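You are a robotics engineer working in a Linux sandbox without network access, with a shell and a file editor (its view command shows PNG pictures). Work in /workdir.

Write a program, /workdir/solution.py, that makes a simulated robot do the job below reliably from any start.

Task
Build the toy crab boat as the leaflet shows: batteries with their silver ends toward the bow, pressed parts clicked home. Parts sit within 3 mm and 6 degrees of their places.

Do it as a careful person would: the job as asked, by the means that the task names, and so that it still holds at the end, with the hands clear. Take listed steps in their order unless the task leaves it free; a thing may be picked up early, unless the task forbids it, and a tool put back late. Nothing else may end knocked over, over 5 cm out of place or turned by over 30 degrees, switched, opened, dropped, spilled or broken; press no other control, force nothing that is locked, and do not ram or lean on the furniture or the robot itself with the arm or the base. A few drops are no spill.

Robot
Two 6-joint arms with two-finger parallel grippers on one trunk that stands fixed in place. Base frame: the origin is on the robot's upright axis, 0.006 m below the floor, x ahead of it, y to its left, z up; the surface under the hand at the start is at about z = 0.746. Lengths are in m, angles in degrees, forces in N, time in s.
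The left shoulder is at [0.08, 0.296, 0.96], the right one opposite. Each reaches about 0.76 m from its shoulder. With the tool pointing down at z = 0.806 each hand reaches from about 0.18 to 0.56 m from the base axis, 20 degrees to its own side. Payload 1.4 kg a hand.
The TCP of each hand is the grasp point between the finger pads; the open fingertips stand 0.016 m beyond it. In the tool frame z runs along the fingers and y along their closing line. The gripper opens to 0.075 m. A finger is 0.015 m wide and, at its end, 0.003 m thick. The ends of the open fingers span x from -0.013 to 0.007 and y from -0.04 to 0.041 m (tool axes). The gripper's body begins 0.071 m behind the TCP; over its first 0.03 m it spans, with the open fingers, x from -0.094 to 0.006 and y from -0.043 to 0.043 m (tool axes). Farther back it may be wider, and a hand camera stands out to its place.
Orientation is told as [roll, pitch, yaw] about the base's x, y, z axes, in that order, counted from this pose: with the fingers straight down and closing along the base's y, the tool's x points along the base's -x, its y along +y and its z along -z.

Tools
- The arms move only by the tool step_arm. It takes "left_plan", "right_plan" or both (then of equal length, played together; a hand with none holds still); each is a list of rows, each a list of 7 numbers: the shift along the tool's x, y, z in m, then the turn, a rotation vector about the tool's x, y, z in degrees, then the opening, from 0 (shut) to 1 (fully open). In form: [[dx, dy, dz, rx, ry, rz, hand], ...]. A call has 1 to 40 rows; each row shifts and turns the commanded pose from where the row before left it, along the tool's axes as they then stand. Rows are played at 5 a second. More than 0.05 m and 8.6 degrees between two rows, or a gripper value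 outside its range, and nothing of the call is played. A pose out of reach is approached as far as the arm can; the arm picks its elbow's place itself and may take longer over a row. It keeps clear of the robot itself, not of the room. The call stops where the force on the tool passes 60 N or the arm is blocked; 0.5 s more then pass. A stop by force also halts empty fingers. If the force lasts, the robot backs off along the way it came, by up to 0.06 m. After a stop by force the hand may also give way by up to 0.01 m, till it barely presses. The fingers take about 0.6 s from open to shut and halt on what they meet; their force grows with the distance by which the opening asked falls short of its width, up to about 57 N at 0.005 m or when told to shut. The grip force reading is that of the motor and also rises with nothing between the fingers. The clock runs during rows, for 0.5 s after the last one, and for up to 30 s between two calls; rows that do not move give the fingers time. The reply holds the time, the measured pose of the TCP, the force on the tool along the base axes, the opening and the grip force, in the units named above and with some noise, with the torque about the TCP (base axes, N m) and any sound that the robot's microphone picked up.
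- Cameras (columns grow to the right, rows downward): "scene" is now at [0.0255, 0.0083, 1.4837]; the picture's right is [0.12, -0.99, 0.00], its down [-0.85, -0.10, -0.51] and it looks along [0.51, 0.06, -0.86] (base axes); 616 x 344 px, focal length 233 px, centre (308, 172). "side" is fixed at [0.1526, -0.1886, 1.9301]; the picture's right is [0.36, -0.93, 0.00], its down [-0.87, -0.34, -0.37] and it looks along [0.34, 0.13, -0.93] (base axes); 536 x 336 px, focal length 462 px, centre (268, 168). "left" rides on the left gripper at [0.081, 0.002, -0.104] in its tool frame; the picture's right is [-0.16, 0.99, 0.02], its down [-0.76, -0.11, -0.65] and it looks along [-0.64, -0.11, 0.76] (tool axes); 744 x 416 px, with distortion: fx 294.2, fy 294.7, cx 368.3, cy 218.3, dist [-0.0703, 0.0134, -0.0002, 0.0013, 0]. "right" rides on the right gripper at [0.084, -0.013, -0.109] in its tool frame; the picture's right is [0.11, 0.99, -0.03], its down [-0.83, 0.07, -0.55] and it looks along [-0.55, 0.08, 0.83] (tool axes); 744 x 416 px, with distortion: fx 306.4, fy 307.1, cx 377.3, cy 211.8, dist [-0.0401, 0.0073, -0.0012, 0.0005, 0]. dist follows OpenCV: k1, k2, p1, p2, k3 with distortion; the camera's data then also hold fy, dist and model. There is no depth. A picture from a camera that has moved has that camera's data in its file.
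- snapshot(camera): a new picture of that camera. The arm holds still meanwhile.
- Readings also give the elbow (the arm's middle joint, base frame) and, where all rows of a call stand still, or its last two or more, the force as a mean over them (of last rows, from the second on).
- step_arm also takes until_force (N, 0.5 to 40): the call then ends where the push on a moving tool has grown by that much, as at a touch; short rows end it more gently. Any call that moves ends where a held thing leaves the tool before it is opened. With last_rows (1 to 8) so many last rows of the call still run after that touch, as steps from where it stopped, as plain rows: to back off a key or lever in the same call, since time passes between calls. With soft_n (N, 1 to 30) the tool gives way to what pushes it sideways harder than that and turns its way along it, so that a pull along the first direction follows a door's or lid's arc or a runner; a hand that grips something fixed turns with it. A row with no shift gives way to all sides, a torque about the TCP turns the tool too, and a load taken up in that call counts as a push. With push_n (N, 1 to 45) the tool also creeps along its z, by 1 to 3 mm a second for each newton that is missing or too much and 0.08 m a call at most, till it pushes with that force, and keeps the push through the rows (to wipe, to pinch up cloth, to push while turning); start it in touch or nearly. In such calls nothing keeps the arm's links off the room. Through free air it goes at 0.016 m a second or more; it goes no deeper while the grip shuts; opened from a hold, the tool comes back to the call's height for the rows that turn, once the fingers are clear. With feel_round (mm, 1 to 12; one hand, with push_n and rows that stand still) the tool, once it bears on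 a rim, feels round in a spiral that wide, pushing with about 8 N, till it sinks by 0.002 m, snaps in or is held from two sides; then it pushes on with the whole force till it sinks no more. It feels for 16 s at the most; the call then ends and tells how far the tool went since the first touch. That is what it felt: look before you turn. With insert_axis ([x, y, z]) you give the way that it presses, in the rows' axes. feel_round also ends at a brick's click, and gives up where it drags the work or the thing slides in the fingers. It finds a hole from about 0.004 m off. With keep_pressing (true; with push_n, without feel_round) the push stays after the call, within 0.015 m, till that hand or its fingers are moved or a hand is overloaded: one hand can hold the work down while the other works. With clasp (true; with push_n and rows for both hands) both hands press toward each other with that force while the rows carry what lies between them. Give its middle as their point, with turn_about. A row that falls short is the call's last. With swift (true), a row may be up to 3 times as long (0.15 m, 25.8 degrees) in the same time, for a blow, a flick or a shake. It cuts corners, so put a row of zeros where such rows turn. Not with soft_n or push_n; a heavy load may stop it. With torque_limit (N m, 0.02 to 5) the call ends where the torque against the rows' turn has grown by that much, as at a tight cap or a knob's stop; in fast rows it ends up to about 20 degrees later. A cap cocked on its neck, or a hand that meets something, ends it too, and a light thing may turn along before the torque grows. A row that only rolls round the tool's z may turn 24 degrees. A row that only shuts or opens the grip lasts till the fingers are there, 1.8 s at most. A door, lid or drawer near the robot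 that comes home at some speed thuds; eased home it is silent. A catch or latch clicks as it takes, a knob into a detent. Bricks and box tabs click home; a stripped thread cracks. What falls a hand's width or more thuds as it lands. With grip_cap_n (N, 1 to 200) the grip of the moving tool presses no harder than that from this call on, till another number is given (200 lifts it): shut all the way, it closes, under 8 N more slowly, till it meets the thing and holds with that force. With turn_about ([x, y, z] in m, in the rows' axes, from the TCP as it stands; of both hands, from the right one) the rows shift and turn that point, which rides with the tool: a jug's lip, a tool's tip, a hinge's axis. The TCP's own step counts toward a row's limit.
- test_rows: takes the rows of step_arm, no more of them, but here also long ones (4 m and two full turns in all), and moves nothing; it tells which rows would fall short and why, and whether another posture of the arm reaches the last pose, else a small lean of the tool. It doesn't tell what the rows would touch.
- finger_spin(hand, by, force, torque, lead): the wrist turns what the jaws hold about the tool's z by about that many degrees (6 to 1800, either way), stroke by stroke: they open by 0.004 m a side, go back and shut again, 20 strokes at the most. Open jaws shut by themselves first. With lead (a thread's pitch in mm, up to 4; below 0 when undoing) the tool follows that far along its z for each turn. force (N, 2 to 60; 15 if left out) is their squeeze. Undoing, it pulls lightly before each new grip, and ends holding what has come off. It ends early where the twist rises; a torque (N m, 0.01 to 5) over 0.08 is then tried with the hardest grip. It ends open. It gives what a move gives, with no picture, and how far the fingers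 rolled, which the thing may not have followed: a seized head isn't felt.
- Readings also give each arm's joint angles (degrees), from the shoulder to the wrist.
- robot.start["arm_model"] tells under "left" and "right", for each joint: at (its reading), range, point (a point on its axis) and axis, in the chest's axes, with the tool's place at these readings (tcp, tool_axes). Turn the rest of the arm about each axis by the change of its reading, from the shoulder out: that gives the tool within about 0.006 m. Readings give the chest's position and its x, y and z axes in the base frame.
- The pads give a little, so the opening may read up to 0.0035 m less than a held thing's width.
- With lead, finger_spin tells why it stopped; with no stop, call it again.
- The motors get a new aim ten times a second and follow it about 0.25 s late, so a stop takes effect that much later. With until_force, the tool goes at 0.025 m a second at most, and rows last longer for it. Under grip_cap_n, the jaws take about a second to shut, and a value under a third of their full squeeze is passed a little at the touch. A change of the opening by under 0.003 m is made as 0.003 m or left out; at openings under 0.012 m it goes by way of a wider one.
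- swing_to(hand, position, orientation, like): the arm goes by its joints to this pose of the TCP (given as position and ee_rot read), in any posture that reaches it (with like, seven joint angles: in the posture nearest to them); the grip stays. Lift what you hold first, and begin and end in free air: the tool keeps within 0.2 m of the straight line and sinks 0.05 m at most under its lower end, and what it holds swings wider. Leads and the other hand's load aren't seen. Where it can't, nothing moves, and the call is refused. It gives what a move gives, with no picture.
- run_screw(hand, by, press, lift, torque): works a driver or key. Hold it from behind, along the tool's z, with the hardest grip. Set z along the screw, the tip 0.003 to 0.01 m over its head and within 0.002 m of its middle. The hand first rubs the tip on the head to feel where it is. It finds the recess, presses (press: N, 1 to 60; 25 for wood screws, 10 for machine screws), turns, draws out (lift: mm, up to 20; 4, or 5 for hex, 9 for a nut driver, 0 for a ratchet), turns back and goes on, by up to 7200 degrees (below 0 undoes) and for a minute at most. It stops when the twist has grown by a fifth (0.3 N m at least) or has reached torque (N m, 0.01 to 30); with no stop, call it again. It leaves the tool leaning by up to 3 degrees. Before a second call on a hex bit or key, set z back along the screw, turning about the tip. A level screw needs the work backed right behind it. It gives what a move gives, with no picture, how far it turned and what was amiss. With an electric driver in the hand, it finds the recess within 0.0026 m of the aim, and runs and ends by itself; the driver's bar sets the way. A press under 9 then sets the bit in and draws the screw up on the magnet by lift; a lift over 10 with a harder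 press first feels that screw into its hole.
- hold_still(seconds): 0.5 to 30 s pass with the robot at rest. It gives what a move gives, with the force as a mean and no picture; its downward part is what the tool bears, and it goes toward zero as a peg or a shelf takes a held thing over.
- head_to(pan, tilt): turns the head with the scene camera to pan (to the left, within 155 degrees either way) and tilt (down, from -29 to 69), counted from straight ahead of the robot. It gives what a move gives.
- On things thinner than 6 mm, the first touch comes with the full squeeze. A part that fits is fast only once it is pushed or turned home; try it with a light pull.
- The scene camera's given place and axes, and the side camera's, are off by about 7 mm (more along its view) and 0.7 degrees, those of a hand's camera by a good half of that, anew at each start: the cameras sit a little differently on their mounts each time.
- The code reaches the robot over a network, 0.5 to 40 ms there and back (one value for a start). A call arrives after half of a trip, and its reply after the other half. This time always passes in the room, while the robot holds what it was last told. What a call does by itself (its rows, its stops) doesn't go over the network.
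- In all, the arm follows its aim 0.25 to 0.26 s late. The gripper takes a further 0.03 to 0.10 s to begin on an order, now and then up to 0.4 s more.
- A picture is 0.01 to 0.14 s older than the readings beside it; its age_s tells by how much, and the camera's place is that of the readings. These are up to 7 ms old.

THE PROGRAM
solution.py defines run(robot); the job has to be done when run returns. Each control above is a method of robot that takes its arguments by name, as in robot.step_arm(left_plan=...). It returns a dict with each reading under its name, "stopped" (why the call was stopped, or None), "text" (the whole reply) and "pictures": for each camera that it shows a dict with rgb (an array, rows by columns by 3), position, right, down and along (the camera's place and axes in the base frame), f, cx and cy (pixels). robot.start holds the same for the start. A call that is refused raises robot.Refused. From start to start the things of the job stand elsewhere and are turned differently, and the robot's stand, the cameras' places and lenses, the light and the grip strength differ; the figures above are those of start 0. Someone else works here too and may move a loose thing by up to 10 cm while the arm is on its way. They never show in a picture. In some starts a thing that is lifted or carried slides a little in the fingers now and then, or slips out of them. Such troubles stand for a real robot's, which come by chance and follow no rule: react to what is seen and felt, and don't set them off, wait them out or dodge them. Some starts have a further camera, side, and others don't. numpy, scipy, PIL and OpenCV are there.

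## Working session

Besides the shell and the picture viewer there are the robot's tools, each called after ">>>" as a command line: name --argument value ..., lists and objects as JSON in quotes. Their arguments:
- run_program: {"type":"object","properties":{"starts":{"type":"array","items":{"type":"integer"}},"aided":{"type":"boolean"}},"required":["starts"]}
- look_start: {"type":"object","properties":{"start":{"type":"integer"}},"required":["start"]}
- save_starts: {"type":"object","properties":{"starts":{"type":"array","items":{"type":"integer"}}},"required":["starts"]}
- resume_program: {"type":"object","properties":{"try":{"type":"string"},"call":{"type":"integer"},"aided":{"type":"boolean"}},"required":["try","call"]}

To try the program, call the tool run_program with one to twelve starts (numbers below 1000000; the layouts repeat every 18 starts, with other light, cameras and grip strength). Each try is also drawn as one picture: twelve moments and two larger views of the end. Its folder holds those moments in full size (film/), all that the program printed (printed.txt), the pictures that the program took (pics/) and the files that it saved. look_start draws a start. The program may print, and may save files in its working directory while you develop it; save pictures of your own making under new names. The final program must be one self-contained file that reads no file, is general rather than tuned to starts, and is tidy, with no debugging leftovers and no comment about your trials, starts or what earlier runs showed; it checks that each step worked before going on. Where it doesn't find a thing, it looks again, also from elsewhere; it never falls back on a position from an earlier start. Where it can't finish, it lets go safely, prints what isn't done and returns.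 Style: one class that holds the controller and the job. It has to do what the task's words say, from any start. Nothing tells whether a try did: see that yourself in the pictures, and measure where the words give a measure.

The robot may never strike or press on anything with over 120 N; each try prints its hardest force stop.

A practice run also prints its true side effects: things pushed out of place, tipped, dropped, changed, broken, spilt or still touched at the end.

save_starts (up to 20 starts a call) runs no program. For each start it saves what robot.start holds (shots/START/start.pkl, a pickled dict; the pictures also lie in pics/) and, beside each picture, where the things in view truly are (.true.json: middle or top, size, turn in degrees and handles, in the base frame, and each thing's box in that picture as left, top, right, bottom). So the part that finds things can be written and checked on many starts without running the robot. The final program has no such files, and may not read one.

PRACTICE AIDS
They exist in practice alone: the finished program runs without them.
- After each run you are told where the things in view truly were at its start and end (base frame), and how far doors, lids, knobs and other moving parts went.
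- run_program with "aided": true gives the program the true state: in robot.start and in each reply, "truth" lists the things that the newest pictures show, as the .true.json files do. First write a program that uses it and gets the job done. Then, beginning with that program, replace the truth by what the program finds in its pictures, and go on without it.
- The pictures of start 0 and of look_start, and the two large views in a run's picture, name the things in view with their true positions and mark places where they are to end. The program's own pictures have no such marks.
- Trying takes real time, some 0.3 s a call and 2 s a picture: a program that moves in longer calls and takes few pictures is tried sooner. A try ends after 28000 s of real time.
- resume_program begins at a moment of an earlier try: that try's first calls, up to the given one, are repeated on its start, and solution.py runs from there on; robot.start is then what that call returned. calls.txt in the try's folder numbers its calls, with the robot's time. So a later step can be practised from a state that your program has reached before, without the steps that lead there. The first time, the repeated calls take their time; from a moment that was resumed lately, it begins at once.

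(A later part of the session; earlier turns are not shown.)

```bash
cd /workdir && ls && wc -l src/* && cat src/50_plan.py
```

```text
__pycache__
build.py
dev
pics
runs
shots
solution.py
src
start0
   104 src/00_head.py
   111 src/10_arm.py
   174 src/20_camera.py
   132 src/30_mesh.py
   212 src/35_shapes.py
    29 src/37_robot.py
   180 src/40_edges.py
   309 src/45_find.py
   478 src/50_plan.py
   170 src/60_control.py
   147 src/62_look.py
    96 src/63_survey.py
   325 src/64_handle.py
   204 src/66_job.py
  2671 total
# ---------------------------------------------------------------- keeping clear

def finger_balls():
    balls, z = [], 14.5
    while z > FINGER[0, 0]:
        aft, fore, inner, outer = (np.interp(z, FINGER[:, 0], column) for column in FINGER.T[1:])
        radius = max((outer - inner) / 2, 1.4)
        spacing = 1.2 * radius + 2.2
        balls += [(x, inner + radius, z, radius)
                  for x in np.linspace(aft + radius - 1, fore - radius + 0.5, int((fore - aft) / spacing) + 1)]
        z -= spacing
    return np.array(balls)


# Balls are rows of x, y, z and radius.
FINGER_BALLS = finger_balls()
PALM_BALLS = np.array([(x, y, -78, 19) for x in (-77, -55, -33, -11) for y in (-26, 0, 26)]
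                      + [(-44, 0, z, 36) for z in (-110, -140, -170)] + [(x, 0, -120, 15) for x in range(10, 91, 20)])
LINK_BALLS = {2: np.array([(x, 0, 60, 44) for x in (50, 100, 150, 200)] + [(0, 0, 0, 50), (240, 0, 60, 50)]),
              3: np.array([(0, 0, -40, 40), (35, 0, -74, 36), (70, 0, -64, 42), (-25, 0, -74, 32)])}
TRUNK_MESH = mesh_of([block("robot", -40, 0, 320, 800, 700, 900), block("robot", -17, 0, 364, 860, 700, 870),
                      block("robot", -30, 0, 160, 160, 900, 1550),
                      *[rod("robot", 60, 900, 1020, shift(65, y)) for y in (-300, 300)]])


def obstacles_of(bodies):
    """Search trees of points on the bodies' surfaces, a fine and a coarse one."""
    fine, coarse = [], []
    for body in bodies:
        mesh, plain = body.mesh, body.mesh.paints.max() <= PAINT["robot"]
        if not hasattr(mesh, "dots"):
            mesh.dots = [surface_points(mesh, int(mesh.areas.sum() / (150 if plain else area)) + 9)[0] for area in (2.5, 30)]
        fine.append(carry(body.pose, mesh.dots[0]))
        coarse.append(carry(body.pose, mesh.dots[1]))
    return [cKDTree(np.vstack(points), balanced_tree=False) for points in (fine, coarse)]


def hand_balls(arm, opening, rough=False):
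    """The hand, in the tool's frame."""
    finger = FINGER_BALLS + (0, opening / 2, 0, 0)
    if rough:
        finger = np.vstack([finger[finger[:, 3] < 5][::4] + (0, 0, 0, 1), finger[finger[:, 3] >= 5]])
    finger = np.vstack([finger, [(x, opening / 2 + 16, -66, 10) for x in (-84, -57, -31, -4)]])
    return np.vstack([finger, finger * (1, -1, 1, 1), PALM_BALLS, np.r_[carry(arm.mount, (0, 0, -14)), 16]])


def table_room(poses, balls):
    """For each pose, the height of the lowest ball over the table, which the fingertips may touch."""
    return (poses[:, 2, :3] @ balls[:, :3].T + poses[:, 2, 3:] - balls[:, 3] + 2 * (balls[:, 3] < 2)).min(1)


def ball_room(obstacles, poses, balls, enough, table=True):
    """For each pose, the least distance of the balls from the table and the obstacles, up to enough."""
    centres, radii = carry(poses, balls[:, :3]), balls[:, 3]
    room = np.minimum(table_room(poses, balls) if table else np.full(len(poses), np.inf), enough)
    for low, high in ((25, 60), (5, 25), (0, 5)):
        sized, free = (radii > low) & (radii <= high), room > 0
        if sized.any() and free.any():
            far = obstacles[low > 0].query(centres[free][:, sized], distance_upper_bound=radii[sized].max() + enough)[0]
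            room[free] = np.minimum(room[free], (far - radii[sized]).min(-1))
    return room


def link_room(arm, obstacles, tools, enough):
    """For each tool pose, the least distance of the forearm and the wrist from the obstacles, up to enough."""
    frames = arm_frames(arm.root, solve_arm(arm.root, tools))
    return np.min([ball_room(obstacles, frames[:, link], balls, enough) for link, balls in LINK_BALLS.items()], 0)


def arm_room(arm, obstacles, postures, opening, enough):
    """For each posture, the least distance of an arm and of what it holds from the obstacles, up to enough."""
    frames, balls = arm_frames(arm.root, postures), hand_balls(arm, opening, True)
    if arm.held:
        count = int(np.clip(arm.held.mesh.areas.sum() / 60, 50, 600))
        balls = np.vstack([balls, np.c_[carry(arm.grasp, surface_points(arm.held.mesh, count)[0]), np.full(count, 2)]])
    return np.min([ball_room(obstacles, frames[:, link], some, enough)
                   for link, some in {6: balls, **LINK_BALLS}.items()], 0)


def find_way(arm, obstacles, start, goal, opening, rng):
    """Postures from start to goal between which the arm can go straight by its joints, or None."""
    ends = np.array([start, goal])
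    at_ends, tips = arm_room(arm, obstacles, ends, opening, 30), tool_pose(arm.root, ends)[:, :3, 3]

    def free(one, two, wanted):
        postures = in_steps([one, two], 14, 4)
        gone = length(tool_pose(arm.root, postures)[:, None, :3, 3] - tips)
        needed = np.minimum((0.7 * at_ends - 1 + 0.2 * gone).min(1), wanted)
        return all((arm_room(arm, obstacles, postures[first::4], opening, 30) >= needed[first::4]).all()
                   for first in (2, 0, 1, 3) if first < len(postures))

    for attempt in range(300):
        wanted = max(28 - attempt / 8, 12)
        lifts = np.outer(rng.uniform(0, min(4 * attempt, 45), 2), (0, -1, 0, 0, 0, 0))
        over = ends + lifts + rng.normal(size=(2, 6)) * np.clip(attempt / 4 - 4, 0, 22)
        if attempt % 3 == 2:
            over[:, 3:] = over[rng.integers(2), 3:]
        if (joint_room(over - arm.faults[0]) >= min(0, joint_room(ends - arm.faults[0]).min())).all():
            if free(*over, wanted) and free(start, over[0], wanted) and free(over[1], goal, wanted):
                return np.array([start, *over, goal]) if attempt else ends
    return None


def camera_room(root, tools, joints):
    """How far the hand's camera is from its own upper arm, and from the column under that."""
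    eye = carry(inverse(root) @ tools, (92, 0, -128))
    upper = turn(Z, joints[..., 0]) @ shift(*LINKS[1]) @ turn(Y, joints[..., 1])
    away, along = eye - upper[..., :3, 3], upper[..., :3, 2]
    return np.minimum(length(away - np.clip(dot(away, along), 0, 264)[..., None] * along),
                      length(np.maximum(eye, (-np.inf, -np.inf, 0)))) - 70


def posture_cost(arm, tools):
    """How awkward tool poses are for an arm; infinite where they are out of its reach."""
    joints = solve_arm(arm.root, tools) - arm.faults[0]
    room = np.min([joint_room(joints), 72 - abs(joints[..., 4]), 220 - joints[..., 2] - joints[..., 3],
                   camera_room(arm.root, tools, joints)], 0)
    return np.where(room > 1, 24 / (abs(room) + 3) + (joints[..., 4] / 45) ** 4 + reach_doubt(joints), np.inf)


# ---------------------------------------------------------------- grips

def all_round(centre, width, cost=0, ways=range(0, 180, 15)):
    return [(centre, turn(Z, way)[:3, 0], width, cost) for way in ways]


# Where a part can be held: the point between the pads, the closing line, the width, and a cost.
# A part that swivels on its peg is turned by one of its flats.
FLATS = {"mast": [((0, y, 97.4), X, 3.6, 0) for y in (-19, 19)],
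         "rudder": [((-20, 0, 27), Y, 3.6, 0), ((-27, 0, 18), Y, 3.6, 1)]}
HOLDS = {
    "ballast": [((0, 0, 12), Y, 23.6, 0), ((0, 0, 12), X, 53.6, 0), ((0, 0, 7.6), Z, 15.3, 1)],
    "motor": [((0, 0, 12), Y, 23.6, 0), ((0, 0, 14), Y, 23.6, 1.5), ((1.1, 0, 17), X, 29.7, 5), ((0, 0, 9), Z, 18, 1)],
    "battery": [((0, 0, 0), Y, 13.6, 0), ((0, 0, 0), X, 48.4, 3)],
    "rudder": FLATS["rudder"] + all_round((0, 0, 34), 13.4, 5, range(45, 136, 15))
              + [((1, 0, 30.2), Z, 23.7, 2),
                 *[((-14.5, 1.7 * side, 19), turn(Z, -8 * side)[:3, 0], 42.4, 8) for side in (1, -1)]],
    "deck": [((46.1, 0, 13), X, 49.4, 1), ((32, 0, 13), Y, 43.2, 3), ((-13.1, 0, 16), Y, 46.6, 0)],
    "creel": [((0, 0, 18), Y, 38.4, 0), ((0, 0, 11.5), X, 30, 4)],
    "drum": [((0, 0, 0), X, 17.4, 0), ((0, 0, 0), Y, 52, 3)],
    "hatch": all_round((0, 0, 15), 11.6) + [((0, 0, 7), X, 34.1, 3), ((0, 0, 7), Y, 40, 3)],
    "mast": all_round((0, 0, 10), 15.8, 0) + all_round((0, 0, 32), 7.1, 1) + all_round((0, 0, 65), 6.5, 2),
    "ring": [((0, 0, 5.8), X, 35, 0)],
    "wheelhouse": [((0, 0, 33), Y, 50.2, 0), ((0, 0, 33), X, 56.2, 0.5), ((0, 0, 21), Z, 41.8, 2),
                   *[((0, y, 35), Y, 3.3, 3) for y in (-23.4, 23.4)], *[((x, 0, 35), X, 3.3, 3) for x in (-26.4, 26.4)]],
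    "roof": all_round((-16.1, 0, 17.5), 11.4, 0.5) + [((0, 0, 8), Y, 55.5, 0)],
    "red light": [((0, 0, 10), X, 12.6, 0), ((0, 0, 13), X, 12.6, 1)],
    "green light": [((0, 0, 10), X, 12.6, 0), ((0, 0, 13), X, 12.6, 1)],
    "stack": [((0, 0, 25), X, 21.4, 0)],
}
PAD_X = -2
PAD = shift(PAD_X, 0, 10)
FINGERTIP = np.array([PAD_X, 0, 15.5])
BACK_OFF = 55
LIFT = 40


def grasp_spread(mesh, grasp):
    """The covariance of a held part's pose: it may have slid along the pads, or turned between them."""
    into = np.kron(np.eye(2), grasp[:3, :3].T)
    return (into @ np.diag([2, 0.5, 2, *np.radians([1.2, 1, 1.2])]) ** 2 @ into.T + swivel_spread(mesh, 0 * Z, Z, 3)
            + swivel_spread(mesh, (inverse(grasp) @ PAD)[:3, 3], grasp[1, :3], 4))


def grips_of(part, scale, arm, holds=HOLDS):
    """The tool poses, in a part's own frame, in which the hand can hold it."""
    body = obstacles_of([Record(mesh=part.mesh, pose=shift(z=1000))])
    depths = np.array([12, 10, 7, 2])
    hands = pairs(pairs(turn(Y, np.arange(0, 360, 5)), twofold(Z)), shift(-PAD_X, 0, -depths))
    rows = []
    for centre, line, width, cost in holds[part.kind]:
        down = X if line[2] else -Z
        tools = pose(np.stack([np.cross(line, down), line, down], 1), scale * np.array(centre)) @ hands
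        fits = np.all([ball_room(body, shift(z=1000) @ tools, hand_balls(arm, scale * width + gap), 2) > least
                       for gap, least in ((3, 0.3), (12, 1))], 0)
        for gap in (12, 24):
            balls = hand_balls(arm, scale * width + gap)
            fits[fits] = ball_room(body, shift(z=1000) @ tools[fits], balls[balls[:, 2] < -15], 6) > 5
        rows += [(tool, scale * width, cost + (depth / 8) ** 2, scale * np.array(centre))
                 for tool, depth in zip(tools[fits], np.resize(depths, len(tools))[fits])]
    return Record(**dict(zip(("tools", "widths", "costs", "centres"), map(np.array, zip(*rows)))))


def grip_options(arm, grips, places, rise, wanted=True):
    """The grips that an arm reaches on a part in any of the places, and can lift it by rise with."""
    upward = places[:, 2, :3] @ grips.tools[:, :3, :3]
    grip, place = np.nonzero((upward[..., 2] < 0.1) & (abs(upward[..., 1]) < 0.62) & np.reshape(wanted, (-1, 1)))
    tools = places[place] @ grips.tools[grip]
    tilt, low_eye = angle(tools[:, :3, 2], -Z), np.maximum(0.35 - tools[:, 2, :3] @ unit(arm.mount[:3, 3]), 0)
    cost = posture_cost(arm, tools) + (tilt / 40) ** 2 + (tilt / 55) ** 6 + 12 * tools[:, 2, 1] ** 2 + 12 * low_eye ** 2
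    good = np.isfinite(cost)
    ends = np.array([shift(z=rise) @ tools[good], tools[good] @ shift(z=-BACK_OFF)])
    balls = np.vstack([hand_balls(arm, 30)[-len(PALM_BALLS) - 1:] + (0, 0, 0, 2), FINGER_BALLS])
    good[good] = np.isfinite(posture_cost(arm, ends)).all(0) & (table_room(tools[good], balls) > 1.2)
    return Record(grip=grip[good], place=places[place[good]], tool=tools[good], cost=cost[good], rise=rise,
                  opening=np.full(good.sum(), np.nan))


def check_option(arm, grips, options, number, obstacles, gaps):
    """Adds to an option's cost how tight it is for the hand, with the best of the gaps beside the part."""
    tool, width = options.tool[number], grips.widths[options.grip[number]]
    balls = hand_balls(arm, width)
    room = ball_room(obstacles, tool[None], balls, 2)[0]
    if room > 1.2:
        lifted = shift(z=np.linspace(0, options.rise, 4)) @ tool
        room = min(ball_room(obstacles, lifted, balls, 12).min(), link_room(arm, obstacles, lifted[::3], 12).min())
    best = (np.inf, 0)
    for opening in np.minimum(width + 2 * np.array(gaps), FULL_OPENING) if room > 1.2 else ():
        least = min(room, ball_room(obstacles, tool @ shift(z=[0, -8, -25, -BACK_OFF]), hand_balls(arm, opening), 12).min())
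        if least > 1.2:
            best = min(best, (12 / least + 4 * gaps[0] / (opening - width), opening))
    options.cost[number] += best[0]
    options.opening[number] = best[1]


def plan_move(arm, part, start, goals, rise, obstacles, limit=np.inf):
    """The best way for one arm to take a part from start to one of the goals, if it costs less than limit."""
    grips = part.grips
    take = grip_options(arm, grips, start @ lookalikes(part, 10), LIFT)
    leave = grip_options(arm, grips, goals, rise, np.isin(np.arange(len(grips.costs)), take.grip))
    while len(leave.grip):
        least = np.full((2, len(grips.costs)), np.inf)
        hopes = [options.cost + 3 * np.isnan(options.opening) for options in (take, leave)]
        for row, options, hope in zip(least, (take, leave), hopes):
            np.minimum.at(row, options.grip, hope)
        total = least.sum(0) + grips.costs
        grip = total.argmin()
        if not total[grip] < limit:
            break
        first, second = (np.where(options.grip == grip, hope, np.inf).argmin() for options, hope in zip((take, leave), hopes))
        if np.isnan(leave.opening[second]):
            check_option(arm, grips, leave, second, obstacles, (3.5, 2))
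        elif np.isnan(take.opening[first]):
            check_option(arm, grips, take, first, obstacles, (8, 5, 3))
        else:
            twin = inverse(start) @ take.place[first]
            return Record(arm=arm, cost=total[grip], goal=leave.place[second] @ inverse(twin), hold=grips.tools[grip],
                          grip=twin @ grips.tools[grip], centre=carry(twin, grips.centres[grip]), width=grips.widths[grip],
                          opening=take.opening[first])
    return None


def best_move(arms, part, start, goals, rise, obstacles, limit=np.inf):
    best = None
    for arm in arms:
        best = plan_move(arm, part, start, goals, rise, obstacles, best.cost if best else limit) or best
    return best


def link_costs(arms, part, stops, ends, rise, obstacles):
    """For each stop in the open, about what it costs to move a part between there and one of the ends."""
    grips, costs = part.grips, np.full(len(stops), np.inf)
    for arm in arms:
        options, least = grip_options(arm, grips, ends, rise), np.full(len(grips.costs), np.inf)
        order = np.argsort(options.cost + grips.costs[options.grip])
        for number in np.r_[order[:100], order[100::len(order) // 300 + 1]]:
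            if options.cost[number] + 4 < least[options.grip[number]]:
                check_option(arm, grips, options, number, obstacles, (4,))
                least[options.grip[number]] = min(least[options.grip[number]], options.cost[number])
        for number, stop in enumerate(stops if np.isfinite(least).any() else ()):
            there = grip_options(arm, grips, stop @ lookalikes(part, 20), LIFT, np.isfinite(least))
            costs[number] = np.min(there.cost + (least + grips.costs)[there.grip], initial=costs[number])
    return costs


def free_stops(part, rests, top, obstacles, rng, count):
    """Random poses in which a part can be put down on the table, clear of everything."""
    spots = np.c_[rng.triangular((200, -520), (380, 0), (650, 520), (30000, 2)), np.zeros(30000)]
    stops = pose(at=spots) @ turn(Z, rng.uniform(0, 360, len(spots))) @ rests[rng.integers(len(rests), size=len(spots))]
    points, big = surface_points(part.mesh, 150)[0], part.kind in BIG
    may_roll = part.axis is not None or part.kind == "mast"
    stops = stops[inside(top, spots) > 45 + 1.4 * part.mesh.radius * may_roll]
    for some in (points[::25], points):
        placed = carry(stops, some)
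        clear = obstacles[1].query(placed * (1, 1, 0.2), distance_upper_bound=18 if big else 22)[0].min(1)
        stops = stops[np.isinf(clear) & (inside(top, placed).min(1) > (-15 if big else 25))][:8 * count]
    return stops[:count]


def reachable_tools(arm, points, obstacles, rng, count):
    """Up to so many random, free tool poses that an arm reaches with its fingertips at one of the points."""
    draws, kept = 5 * count, np.zeros((0, 4, 4))
    for _ in range(6):
        if len(kept) < 10:
            outward = heading(points[0] - arm.root[:3, 3]) + rng.normal(0, 30, draws)
            turns = turn(Z, outward) @ turn(Y, 180 - 70 * np.sqrt(rng.random(draws))) @ turn(Z, rng.uniform(0, 360, draws))
        else:
            turns = pose(rng.choice(kept, draws)[:, :3, :3]) @ nudge(rng.normal(size=(draws, 6)) * (0, 0, 0, .06, .06, .2))
        tools = pose(at=rng.choice(points, draws)) @ turns @ pose(at=-FINGERTIP)
        tools = tools[np.isfinite(posture_cost(arm, tools))][:count]
        kept = np.vstack([kept, tools[ball_room(obstacles, tools, hand_balls(arm, 0, True), 1) > 0]])
        if len(kept) >= count:
            break
    return kept[:count]


def pinch(points, facing, half):
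    """How the pads would close, from half an opening, on points in the tool's frame that face so far along y.

    Gives a cost, which is 10 if they can't hold them, and the middle and the width of what they hold."""
    x, y, z = points.T
    between = (abs(x - PAD_X) < 5) & (abs(y) < half) & (abs(z - 6) < 9)
    if between.sum() < 8:
        return 10, 0, 0
    y, facing, on_pad = y[between], facing[between], points[between, ::2]
    touched = y > y.max() - 0.8, y < y.min() + 0.8
    square = min(facing[touched[0]].max(), -facing[touched[1]].min())
    askew = length(on_pad[touched[0]].mean(0) - on_pad[touched[1]].mean(0)) / (np.ptp(y) + 4)
    return min(20 * (1 - square) + 8 * askew, 10), (y.max() + y.min()) / 2, np.ptp(y)


def plan_snatch(arm, part, obstacles, rng):
    """A rough grip on a part that lies where no proper one can be had; it will do to carry the part nearer."""
    points, faces = surface_points(part.mesh, int(np.clip(part.mesh.areas.sum() / 3, 800, 3000)))
    normals = part.mesh.normals[faces]
    inner = rng.integers(len(points), size=20000)
    inner = carry(part.pose, points[inner] - rng.uniform(0, 9, (len(inner), 1)) * normals[inner])
    tools = reachable_tools(arm, inner, obstacles, rng, 15000) @ shift(z=4.5)
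    own, found = obstacles_of([part]), []
    for _ in range(4):
        for tool, half in zip(tools, itertools.cycle((12, 25, 50))):
            into = inverse(tool) @ part.pose
            near, facing = carry(into, points), normals @ into[1, :3]
            cost, middle, width = pinch(near, facing, half)
            if cost < 9 and width < 62:
                missed = np.array([pinch(near + 3 * way - middle * Y, facing, width / 2 + 9) for way in (X, -X, Z, -Z)])
                cost += missed[:, 0].sum() / 2 + np.minimum(abs(missed[:, 2] - width), 8).sum() / 4 + 8 * tool[2, 1] ** 2
                cost += length(carry(into, part.mesh.middle) - (PAD_X, middle, 8)) / 8
                found.append(Record(arm=arm, cost=cost, tool=tool @ shift(y=middle), centre=None, width=width, opening=None))
        for move in sorted(found, key=lambda move: move.cost)[:400]:
            if move.opening is None:
                way = np.array([*move.tool @ shift(z=[0, -8, -25, -BACK_OFF]), shift(z=LIFT) @ move.tool])
                room, move.opening = max((min(ball_room(obstacles, way, hand_balls(arm, opening), 8).min(),
                                              ball_room(own, way[:-1], hand_balls(arm, opening), 8).min()), opening)
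                                         for opening in np.minimum(move.width + np.array([10, 18, 28]), FULL_OPENING))
                move.cost += posture_cost(arm, way).max() + 14 / max(room, 0.5) + 50 * (room < 1.5)
                move.grip = inverse(part.pose) @ move.tool
        found = sorted((move for move in found if move.opening and np.isfinite(move.cost)), key=lambda move: move.cost)[:30]
        if not found:
            return None
        tools = rng.choice([move.tool for move in found], 4000) @ PAD
        tools = tools @ nudge(rng.normal(size=(len(tools), 6)) * (2, 1, 2, 0.06, 0.06, 0.12)) @ inverse(PAD)
        tools = tools[np.isfinite(posture_cost(arm, tools))]
        tools = tools[ball_room(obstacles, tools, hand_balls(arm, 0, True), 1) > 0][:1500]
    return found[0] if found[0].cost < 50 else None


def best_touch(arm, part, tools, costs, strokes, obstacles):
    """The best of the poses in which the shut fingers can come down on a part and then make a stroke."""
    best, balls = None, hand_balls(arm, 0)
    for number in np.argsort(costs)[:min(np.isfinite(costs).sum(), 1500)]:
        if best and costs[number] + 2 > best.cost:
            break
        stroke = strokes[number]
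        way = pose(at=[BACK_OFF * Z, 20 * Z, 0 * Z, stroke / 3, stroke * 2 / 3, stroke, stroke + LIFT * Z]) @ tools[number]
        room = ball_room(obstacles, way, balls, 7).min()
        cost = costs[number] + 14 / max(room, 1)
        if room > 1.5 and np.isfinite(posture_cost(arm, way)).all() and (not best or cost < best.cost):
            best = Record(arm=arm, cost=cost, grip=inverse(part.pose) @ tools[number], stroke=stroke, opening=0)
    return best


def plan_tamp(arm, part, point, obstacles, rng):
    """A pose in which the shut fingers can press down on a point of a part; they lie across a round one."""
    tools = reachable_tools(arm, carry(part.pose, [point]) + 4 * Z, obstacles, rng, 3000)
    costs = posture_cost(arm, tools) + (angle(tools[:, :3, 2], -Z) / 10) ** 2
    if part.axis is not None:
        costs += 20 * (tools[:, :3, 0] @ part.pose[:3, :3] @ part.axis) ** 2
    return best_touch(arm, part, tools, costs, np.zeros((len(tools), 3)), obstacles)


def plan_rake(arm, part, top, obstacles, rng):
    """A stroke of the shut fingers that brings a part to where it is easier to take; a round one rolls half as far."""
    middle, skin = carry(part.pose, part.mesh.middle), carry(part.pose, surface_points(part.mesh, 2000)[0])

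    def trouble(points):
        reach = length((points - arm.root[:3, 3])[..., :2])
        crowd = obstacles[1].query(points + 50 * Z)[0]
        return sum(np.maximum(excess, 0) for excess in (reach - 540, 240 - reach, (70 - crowd) / 2, 60 - inside(top, points)))

    ways, upper = turn(Z, np.arange(0, 360, 10))[:, :3, 0], skin[skin[:, 2] > skin[:, 2].min() + 5][::10]
    strokes = ways[:, None] * np.arange(0, 71, 5)[:, None]
    room = obstacles[0].query(upper + strokes[:, :, None], distance_upper_bound=9)[0].min(2)
    gains = (trouble(middle) - trouble(middle + strokes) + length(strokes) / 10) * np.cumprod(room > min(room[0, 0] - 1, 8), 1)
    strokes, gains = strokes[np.arange(len(ways)), gains.argmax(1)], gains.max(1)
    tools = reachable_tools(arm, rng.normal(rng.choice(skin, 20000), 5), obstacles, rng, 8000)
    balls = hand_balls(arm, 0)
    balls = balls[balls[:, 2] > -25]
    centres = carry(tools, balls[:, :3])
    far, nearest = cKDTree(skin).query(centres, distance_upper_bound=12)
    first = np.arange(len(tools)), (far - balls[:, 3]).argmin(1)
    gap, touched = (far - balls[:, 3])[first], skin[nearest[first] % len(skin)]
    behind = unit(touched - centres[first]) @ ways.T
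    aside = np.cross(touched - middle, Z) @ ways.T
    share = np.ones_like(behind)
    if part.axis is not None and abs(part.pose[2, :3] @ part.axis) < 0.5:
        rolls = abs(ways @ part.pose[:3, :3] @ part.axis) < 0.9
        overhang = (carry(tools, FINGERTIP) - middle) @ ways.T
        share, gains = np.where(rolls, np.clip(1.6 * overhang / (length(strokes) + 1), 0, 1), 1), gains / (1 + rolls)
    costs = posture_cost(arm, tools)[:, None] / 4 + 6 * (1 - behind) + (aside / 3) ** 2 - 3 * np.sqrt(gains * share * abs(behind))
    costs[(behind < 0.05) | (gains * share < 3) | (abs(gap[:, None] - 1 - 3 * behind) > 1.3)] = np.inf
    costs[ball_room(obstacles_of([part]), shift(z=6) @ tools, balls, 2) < 0.5] = np.inf
    chosen = np.arange(len(tools)), costs.argmin(1)
    return best_touch(arm, part, tools, costs[chosen], strokes[chosen[1]] * share[chosen][:, None], obstacles)


def cheapest(moves):
    return min(filter(None, moves), key=lambda move: move.cost, default=None)


def plan_view(arm, points, bodies, obstacles, others, distance, rng):
    """A posture from which an arm's camera sees the points, from another side than the other cameras, or None."""
    count, middle = 20000, points.mean(0)
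    toward = unit(rng.normal(size=(count, 3)))
    toward[:, 2] = -abs(toward[:, 2])
    far = distance * rng.triangular(0.8, 0.8, 3.5, count)
    facing = turn(Z, heading(toward)) @ turn(Y, angle(toward, Z)) @ turn(Z, rng.uniform(0, 360, count))
    aside = rng.uniform((-22, -28), (3, 28), (count, 2))
    cameras = pose(at=middle - far[:, None] * toward) @ facing @ turn(X, aside[:, 0]) @ turn(Y, aside[:, 1])
    tools = cameras @ inverse(arm.mount)
    cost = posture_cost(arm, tools) / 4 + 2 * far / distance + (toward[:, 2] + 0.65) ** 2 * 4 + (toward[:, 2] > -0.25) * 5
    for other in others:
        way = unit(middle - other)
        cost += 4 * (toward @ way) ** 4 + 5 * (toward[:, :2] @ way[:2]) ** 2
    reached = np.isfinite(cost)
    for point in rng.choice(points, 12):
        cost[reached] += (cast(point, -toward[reached], bodies)[0] < far[reached]) / 2
    order = np.argsort(cost)[:min(np.isfinite(cost).sum(), 800)]
    best = Record(cost=np.inf, posture=None)
    for some in np.array_split(order, 20):
        if not len(some) or cost[some[0]] > best.cost:
            break
        postures = solve_arm(arm.root, tools[some])
        free = np.all([arm_room(arm, obstacles, postures - (0, raised, 0, 0, 0, 0), arm.asked, 30) > 24
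                       for raised in (0, 10, 22)], 0)
        for number, posture in zip(some[free], postures[free]):
            view = Record(**vars(arm.lens))
            view.pose, view.robot = cameras[number], arm_bodies(arm_frames(arm.root, posture), arm.asked, arm.mount, True)
            share = in_sight(view, points, bodies, 15).mean()
            if share > 0.2 and cost[number] + 4 * (1 - share) < best.cost:
                best = Record(cost=cost[number] + 4 * (1 - share), posture=posture, arm=arm)
    return best


# ---------------------------------------------------------------- the leaflet's steps

def cocked(part, height):
    """The four ways in which a part can lie in its seat with one side still on a rim of this height."""
    along, across = np.degrees(np.minimum(height / np.ptp(part.mesh.corners, axis=0)[:2], 0.25))
    tilts = np.vstack([turn(Y, [-along, along]), turn(X, [across, -across])])
    return shift([1, -1, 0, 0], [0, 0, 1, -1], height / 2) @ tilts


def new_step(kind, base, at, entry, drop=0, press=()):
    """A part, what it sits on and where, how far over its seat it begins to go in, how far it may sink by itself,
    and where on it to press, if it has to click."""
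    return Record(kind=kind, base=base, at=np.array(at), entry=entry, drop=drop, press=np.array(press))


STEPS = [
    new_step("ballast", "hull", (58.0, 0, 25.5), 5, drop=2),
    new_step("motor", "hull", (-123.3, 0, 25.5), 6, press=[(1, 0, 17.4)]),
    new_step("battery", "hull", (-66.2, 0, 36), 11.4, press=[(0, 0, 6.8)]),
    new_step("battery", "hull", (-6.1, 0, 36), 11.4, press=[(0, 0, 6.8)]),
    new_step("rudder", "hull", (-190.5, 0, 22.8), 18.3),
    new_step("deck", "hull", (0, 0, 69.4), 7.6, press=[(4, 0, 4.2), (-136, 0, 4.2), (60, 0, 17.3)]),
    new_step("creel", "deck", (-96.2, 0, 4.2), 5.4, drop=1),
    new_step("creel", "deck", (-136.3, 0, 4.2), 5.4, drop=1),
    new_step("drum", "deck", (-13.1, 0, 19.5), 14),
    new_step("hatch", "deck", (-54.1, 0, 5.3), 5.7),
    new_step("ring", "deck", (124.2, 0, 4.2), 15, drop=4),
    new_step("mast", "deck", (94.1, 0, 4.2), 12),
    new_step("wheelhouse", "deck", (46.1, 0, 4.2), 13),
    new_step("roof", "wheelhouse", (0, 0, 35.3), 6.5, press=[(2, 0, 10.2), (-16.1, 0, 22.2)]),
    new_step("red light", "roof", (20.1, 18, 10.2), 8.3, press=[(0, 0, 16.5)]),
    new_step("green light", "roof", (20.1, -18, 10.2), 8.3, press=[(0, 0, 16.5)]),
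    new_step("stack", "roof", (-16.1, 0, 10.2), 12),
]
```

```bash
cd /workdir && cat dev/t8.py dev/t9.py dev/ck.py dev/sub.py && diff /tmp/src_bak3/50_plan.py src/50_plan.py | head -220
```

```text
from ck import *
for run,n,k in (('040_start27',826,'drum'),('040_start29',730,'drum'),('040_start29',703,'drum'),('040_start27',240,'motor'),('040_start29',178,'battery')):
    b=ck(run,n);p=max([t for t in b.things if t.kind==k and not t.fitted],key=lambda t:t.pose[0,3]);o=obstacles_of(b.others(p)+[b.trunk])
    for i in range(2):
        t=time.time();m=cheapest(plan_snatch(a,p,o,b.rng) for a in b.arms.values())
        print(k,n,m and 'c%.1f w%.0f op%.0f'%(m.cost,m.width,m.opening),m and (m.grip[:3,1],carry(inverse(m.grip),p.mesh.middle),solve_arm(m.arm.root,p.pose@m.grip).round()),'%.0fs'%(time.time()-t))
from ck import *
import lib,inspect
src=inspect.getsource(plan_snatch).replace('''        found = sorted((move for''','''        F=[m for m in found if m.opening];print(arm.hand,len(tools),len(found),np.sort([m.cost for m in F])[:6],sum(np.isfinite(m.cost) for m in F))
        found = sorted((move for''')
exec(src)
for run,n,k,h in (('040_start29',730,'drum','left'),('040_start29',178,'battery','right')):
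    b=ck(run,n);p=max([t for t in b.things if t.kind==k and not t.fitted],key=lambda t:t.pose[0,3]);o=obstacles_of(b.others(p)+[b.trunk]);print(p.pose[:3,3])
    plan_snatch(b.arms[h],p,o,b.rng)
import os;os.environ.setdefault('OPENBLAS_NUM_THREADS','1')
import sys;sys.path.insert(0,'/workdir/dev')
from lib import *
import pickle,glob,time
np.set_printoptions(precision=1,suppress=True,linewidth=220)
def ck(run,n):
    b=BoatBuilder.__new__(BoatBuilder);vars(b).update(pickle.load(open(glob.glob('/workdir/runs/*'+run)[-1]+f'/ck{n}.pkl','rb')));return b
def fake(n):
    b=pickle.load(open(glob.glob(f'/workdir/runs/*_start{n}/b.pkl')[0],'rb'))
    b.things=[t if t.kind=='leaflet' else Record(**{**vars(new_thing(t.kind,b.scale,t.pose)),'sure':t.sure}) for t in b.things]
    for h,a in b.arms.items(): a.joints=a.aim=mirrored(h,PARKED);a.asked=a.opening=0
    return b
COL={'wood':(140,190,220),'brown':(50,80,120),'slipway':(40,70,110),'blue':(110,50,20),'oxide':(40,40,140),'black':(20,20,20),'white':(240,240,240),'lead':(90,90,90),'red':(30,30,220),'cell':(40,100,20),'green':(60,130,40),'net':(40,90,190),'orange':(30,110,250),'yellow':(30,190,230),'red lamp':(0,0,255),'green lamp':(0,220,0),'brass':(40,160,190),'any':(200,200,255)}
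def topmap(b,k=.55,label=''):
    im=np.full((int(900*k),int(1500*k),3),170,np.uint8);px=lambda p:np.round(np.stack([(700-p[...,1])*k,(1000-p[...,0])*k],-1)).astype(np.int32)
    cv2.fillConvexPoly(im,px(b.top),(215,215,215));F=[];names=list(PAINTS)
    for t in b.scene():
        c=carry(t.pose,t.mesh.corners)[t.mesh.faces];F+=[(f[:,2].mean(),f,names[p]) for f,p in zip(c,t.mesh.paints)]
    for _,f,p in sorted(F,key=lambda x:x[0]): cv2.fillConvexPoly(im,px(f),COL.get(p,(150,150,150)))
    for a in b.arms.values():
        for r in(690,750): cv2.circle(im,tuple(map(int,px(a.root[:3,3]))),int(r*k),(255,0,0),1)
    cv2.putText(im,str(label),(5,25),0,.9,(0,0,255),2);return im
def fake_views(n,b):
    _,V,_=pickle.load(open(glob.glob(f'/workdir/runs/*_start{n}/cal2.pkl')[0],'rb'))
    for a in b.arms.values(): a.odds=paint_odds(a.white)
    for v in V:
        v.white,v.odds=b.arms[v.hand].white,b.arms[v.hand].odds
        for x in [v]+v.robot: x.pose=b.trunk.pose@x.pose
    return V
def rundir(run): return glob.glob('/workdir/runs/*'+run)[-1]
def pictures(run):
    "call number -> picture file"
    d=rundir(run);F=sorted((f for f in glob.glob(d+'/pics/*.png') if '/000_' not in f),key=lambda f:int(os.path.basename(f).split('_')[0]))
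    return dict(zip([int(l.split()[0]) for l in open(d+'/calls.txt') if 'snapshot' in l],F))
def picture(f):
    import json;return {**json.load(open(f[:-3]+'json')),'rgb':cv2.imread(f)[...,::-1]}
def plays(run): return {int(w[0]):(w[1],w[2],np.array(w[3:],float)) for w in map(str.split,open(rundir(run)+'/plays.txt'))}
def survey_of(run):
    d=rundir(run);f=d+'/cal2.pkl'
    if not os.path.exists(f):
        st=pickle.load(open('/workdir/shots/%s/start.pkl'%run.split('start')[1],'rb'));b=BoatBuilder(Record(start=st));V=[];PI=list(pictures(run).values());M={}
        for h,a in b.arms.items(): M[h]=inverse(tool_pose(arm_root(h),a.joints))@a.lens.pose;a.joints=a.aim=mirrored(h,PARKED);a.opening=a.asked=0
        for h,a in b.arms.items():
            for a.aim in mirrored(h,SURVEY):
                p=picture(PI[len(V)]);a.joints=solve_arm(arm_root(h),camera_pose(p)@inverse(M[h]));b.robot.snapshot=lambda camera:{'text':'','pictures':{camera:p}};V.append(b.snapshot(a))
            a.joints=a.aim=mirrored(h,PARKED)
        M=b.calibrate(V);b.robot=b.reply=None;pickle.dump((b,V,M),open(f,'wb'))
    return pickle.load(open(f,'rb'))
def cropv(v,at,size,n,bodies=(),scene=()):
    a=np.array(at)-v.pose[:3,3];d=length(a);a=a/d;r=unit(np.cross(a,Z));W=pose(np.stack([r,np.cross(a,r),a],1),v.pose[:3,3]);f=n*d/size
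    y,x=np.mgrid[:n,:n];uv=to_pixels(v,carry(inverse(v.pose)@W,np.stack([(x-n/2)/f,(y-n/2)/f,1+0*x],-1))).astype(np.float32)
    im=(255*(cv2.remap(v.rgb,uv,None,cv2.INTER_CUBIC)/255)**.8).astype(np.uint8)
    for body in bodies:
        p=carry(inverse(W)@body.pose,visible_edges(v,body,list(scene) or list(bodies),300,None).points)
        for q in p[:,:2]/p[:,2:]*f+n/2: abs(q).max()<3000 and cv2.circle(im,(int(q[0]*16),int(q[1]*16)),8,(0,255,255),-1,cv2.LINE_AA,4)
    return im[...,::-1].copy()
def cropl(v,at,size,n,lines):
    im=cropv(v,at,size,n);a=np.array(at)-v.pose[:3,3];d=length(a);a=a/d;r=unit(np.cross(a,Z));W=pose(np.stack([r,np.cross(a,r),a],1),v.pose[:3,3]);f=n*d/size
    for l in lines:
        if l.view is v:
            p=carry(inverse(W)@l.body.pose,l.edges.points)
            for q,w in zip(p[:,:2]/p[:,2:]*f+n/2,l.fit):
                if abs(q).max()<3000: cv2.circle(im,(int(q[0]*16),int(q[1]*16)),10,(255,0,255) if w<.25 else (255,255,0) if l.body is lines[0].body else (0,255,0),-1,cv2.LINE_AA,4)
    return im
def spy_fit():
    import lib;F=[];f=lib.fit_edges
    def g(*a,**k): r=f(*a,**k);F.append(r);return r
    lib.fit_edges=g;return F
SURVEYED=lambda:[f[14:-6] for f in sorted(glob.glob('/workdir/runs/*/b.pkl'),key=lambda f:int(f[:-6].split('start')[1]))]
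def sub(f,*pairs):
    f='/workdir/'+f;s=open(f).read()
    for a,b in zip(pairs[::2],pairs[1::2]):
        if isinstance(a,tuple):
            i=s.index(a[0]);j=s.index(a[1],i+1) if a[1] else len(s);s=s[:i]+b+s[j:]
        else:
            assert a in s,(f,a);s=s.replace(a,b)
    open(f,'w').write(s)
19,21c19,22
< LINK_BALLS = {2: np.array([(x, 0, 60, 44) for x in (50, 100, 150, 200, 245)] + [(0, 0, 0, 50)]),
<               3: np.array([(0, 0, -40, 40), (35, 0, -74, 36), (-35, 0, -74, 36)])}
< TRUNK_MESH = mesh_of([block("robot", -40, 0, 320, 800, 700, 900), block("robot", -30, 0, 160, 160, 900, 1550),
---
> LINK_BALLS = {2: np.array([(x, 0, 60, 44) for x in (50, 100, 150, 200)] + [(0, 0, 0, 50), (240, 0, 60, 50)]),
>               3: np.array([(0, 0, -40, 40), (35, 0, -74, 36), (70, 0, -64, 42), (-25, 0, -74, 32)])}
> TRUNK_MESH = mesh_of([block("robot", -40, 0, 320, 800, 700, 900), block("robot", -17, 0, 364, 860, 700, 870),
>                       block("robot", -30, 0, 160, 160, 900, 1550),
62a64,69
> def link_room(arm, obstacles, tools, enough):
>     """For each tool pose, the least distance of the forearm and the wrist from the obstacles, up to enough."""
>     frames = arm_frames(arm.root, solve_arm(arm.root, tools))
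>     return np.min([ball_room(obstacles, frames[:, link], balls, enough) for link, balls in LINK_BALLS.items()], 0)
> 
> 
96a104,112
> def camera_room(root, tools, joints):
>     """How far the hand's camera is from its own upper arm, and from the column under that."""
>     eye = carry(inverse(root) @ tools, (92, 0, -128))
>     upper = turn(Z, joints[..., 0]) @ shift(*LINKS[1]) @ turn(Y, joints[..., 1])
>     away, along = eye - upper[..., :3, 3], upper[..., :3, 2]
>     return np.minimum(length(away - np.clip(dot(away, along), 0, 264)[..., None] * along),
>                       length(np.maximum(eye, (-np.inf, -np.inf, 0)))) - 70
> 
> 
100c116,117
<     room = np.minimum(joint_room(joints), np.minimum(72 - abs(joints[..., 4]), 220 - joints[..., 2] - joints[..., 3]))
---
>     room = np.min([joint_room(joints), 72 - abs(joints[..., 4]), 220 - joints[..., 2] - joints[..., 3],
>                    camera_room(arm.root, tools, joints)], 0)
123c140
<     "drum": [((0, 0, 0), X, 17.4, 0)],
---
>     "drum": [((0, 0, 0), X, 17.4, 0), ((0, 0, 0), Y, 52, 3)],
158a176,178
>         for gap in (12, 24):
>             balls = hand_balls(arm, scale * width + gap)
>             fits[fits] = ball_room(body, shift(z=1000) @ tools[fits], balls[balls[:, 2] < -15], 6) > 5
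185c205,206
<         room = ball_room(obstacles, shift(z=np.linspace(0, options.rise, 4)) @ tool, balls, 12).min()
---
>         lifted = shift(z=np.linspace(0, options.rise, 4)) @ tool
>         room = min(ball_room(obstacles, lifted, balls, 12).min(), link_room(arm, obstacles, lifted[::3], 12).min())
250c271,272
<     stops = stops[inside(top, spots) > 45]
---
>     may_roll = part.axis is not None or part.kind == "mast"
>     stops = stops[inside(top, spots) > 45 + 1.4 * part.mesh.radius * may_roll]
274a297,311
> def pinch(points, facing, half):
>     """How the pads would close, from half an opening, on points in the tool's frame that face so far along y.
> 
>     Gives a cost, which is 10 if they can't hold them, and the middle and the width of what they hold."""
>     x, y, z = points.T
>     between = (abs(x - PAD_X) < 5) & (abs(y) < half) & (abs(z - 6) < 9)
>     if between.sum() < 8:
>         return 10, 0, 0
>     y, facing, on_pad = y[between], facing[between], points[between, ::2]
>     touched = y > y.max() - 0.8, y < y.min() + 0.8
>     square = min(facing[touched[0]].max(), -facing[touched[1]].min())
>     askew = length(on_pad[touched[0]].mean(0) - on_pad[touched[1]].mean(0)) / (np.ptp(y) + 4)
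>     return min(20 * (1 - square) + 8 * askew, 10), (y.max() + y.min()) / 2, np.ptp(y)
> 
> 
282,308c319,345
<     found = []
<     for tool, half in zip(tools, itertools.cycle((12, 25, 50))):
<         into = inverse(tool) @ part.pose
<         x, y, z = carry(into, points).T
<         between = (abs(x - PAD_X) < 5) & (abs(y) < half) & (abs(z - 5) < 8)
<         if between.sum() < 8:
<             continue
<         y, facing, on_pad = y[between], normals[between] @ into[1, :3], np.c_[x, z][between]
<         touched = y > y.max() - 0.8, y < y.min() + 0.8
<         square = min(facing[touched[0]].max(), -facing[touched[1]].min())
<         askew = length(on_pad[touched[0]].mean(0) - on_pad[touched[1]].mean(0)) / (np.ptp(y) + 4)
<         if square > 0.75 and np.ptp(y) < 62:
<             tool = tool @ shift(y=(y.max() + y.min()) / 2)
<             lever = length(carry(inverse(tool) @ part.pose, part.mesh.middle) - (PAD_X, 0, 8))
<             found.append((20 * (1 - square) + 3 * askew + 8 * tool[2, 1] ** 2 + lever / 8, tool, np.ptp(y)))
<     best, own = None, obstacles_of([part])
<     for cost, tool, width in sorted(found, key=lambda option: option[0])[:1200]:
<         cost += posture_cost(arm, np.array([tool, shift(z=LIFT) @ tool])).max()
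<         for opening in np.minimum(width + np.array([10, 18, 28]), FULL_OPENING):
<             if cost < (best.cost - 2 if best else np.inf):
<                 way, balls = tool @ shift(z=[0, -8, -25, -BACK_OFF]), hand_balls(arm, opening)
<                 room = min(ball_room(obstacles, np.array([*way, shift(z=LIFT) @ tool]), balls, 8).min(),
<                            ball_room(own, way, balls, 8).min())
<                 if room > 1.5 and (not best or cost + 14 / room < best.cost):
<                     best = Record(arm=arm, cost=cost + 14 / room, grip=inverse(part.pose) @ tool, centre=None, width=width,
<                                   opening=opening)
<     return best
---
>     own, found = obstacles_of([part]), []
>     for _ in range(4):
>         for tool, half in zip(tools, itertools.cycle((12, 25, 50))):
>             into = inverse(tool) @ part.pose
>             near, facing = carry(into, points), normals @ into[1, :3]
>             cost, middle, width = pinch(near, facing, half)
>             if cost < 9 and width < 62:
>                 missed = np.array([pinch(near + 3 * way - middle * Y, facing, width / 2 + 9) for way in (X, -X, Z, -Z)])
>                 cost += missed[:, 0].sum() / 2 + np.minimum(abs(missed[:, 2] - width), 8).sum() / 4 + 8 * tool[2, 1] ** 2
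>                 cost += length(carry(into, part.mesh.middle) - (PAD_X, middle, 8)) / 8
>                 found.append(Record(arm=arm, cost=cost, tool=tool @ shift(y=middle), centre=None, width=width, opening=None))
>         for move in sorted(found, key=lambda move: move.cost)[:400]:
>             if move.opening is None:
>                 way = np.array([*move.tool @ shift(z=[0, -8, -25, -BACK_OFF]), shift(z=LIFT) @ move.tool])
>                 room, move.opening = max((min(ball_room(obstacles, way, hand_balls(arm, opening), 8).min(),
>                                               ball_room(own, way[:-1], hand_balls(arm, opening), 8).min()), opening)
>                                          for opening in np.minimum(move.width + np.array([10, 18, 28]), FULL_OPENING))
>                 move.cost += posture_cost(arm, way).max() + 14 / max(room, 0.5) + 50 * (room < 1.5)
>                 move.grip = inverse(part.pose) @ move.tool
>         found = sorted((move for move in found if move.opening and np.isfinite(move.cost)), key=lambda move: move.cost)[:30]
>         if not found:
>             return None
>         tools = rng.choice([move.tool for move in found], 4000) @ PAD
>         tools = tools @ nudge(rng.normal(size=(len(tools), 6)) * (2, 1, 2, 0.06, 0.06, 0.12)) @ inverse(PAD)
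>         tools = tools[np.isfinite(posture_cost(arm, tools))]
>         tools = tools[ball_room(obstacles, tools, hand_balls(arm, 0, True), 1) > 0][:1500]
>     return found[0] if found[0].cost < 50 else None
349c386
<     tools = reachable_tools(arm, rng.normal(rng.choice(skin, 20000), 4), obstacles, rng, 8000)
---
>     tools = reachable_tools(arm, rng.normal(rng.choice(skin, 20000), 5), obstacles, rng, 8000)
353c390
<     far, nearest = cKDTree(skin).query(centres, distance_upper_bound=10)
---
>     far, nearest = cKDTree(skin).query(centres, distance_upper_bound=12)
364c401
<     costs[(behind < 0.05) | (gains * share < 3) | (abs(gap - 1) > 1)[:, None]] = np.inf
---
>     costs[(behind < 0.05) | (gains * share < 3) | (abs(gap[:, None] - 1 - 3 * behind) > 1.3)] = np.inf
408a446,452
> 
> def cocked(part, height):
>     """The four ways in which a part can lie in its seat with one side still on a rim of this height."""
>     along, across = np.degrees(np.minimum(height / np.ptp(part.mesh.corners, axis=0)[:2], 0.25))
>     tilts = np.vstack([turn(Y, [-along, along]), turn(X, [across, -across])])
>     return shift([1, -1, 0, 0], [0, 0, 1, -1], height / 2) @ tilts
> 
```

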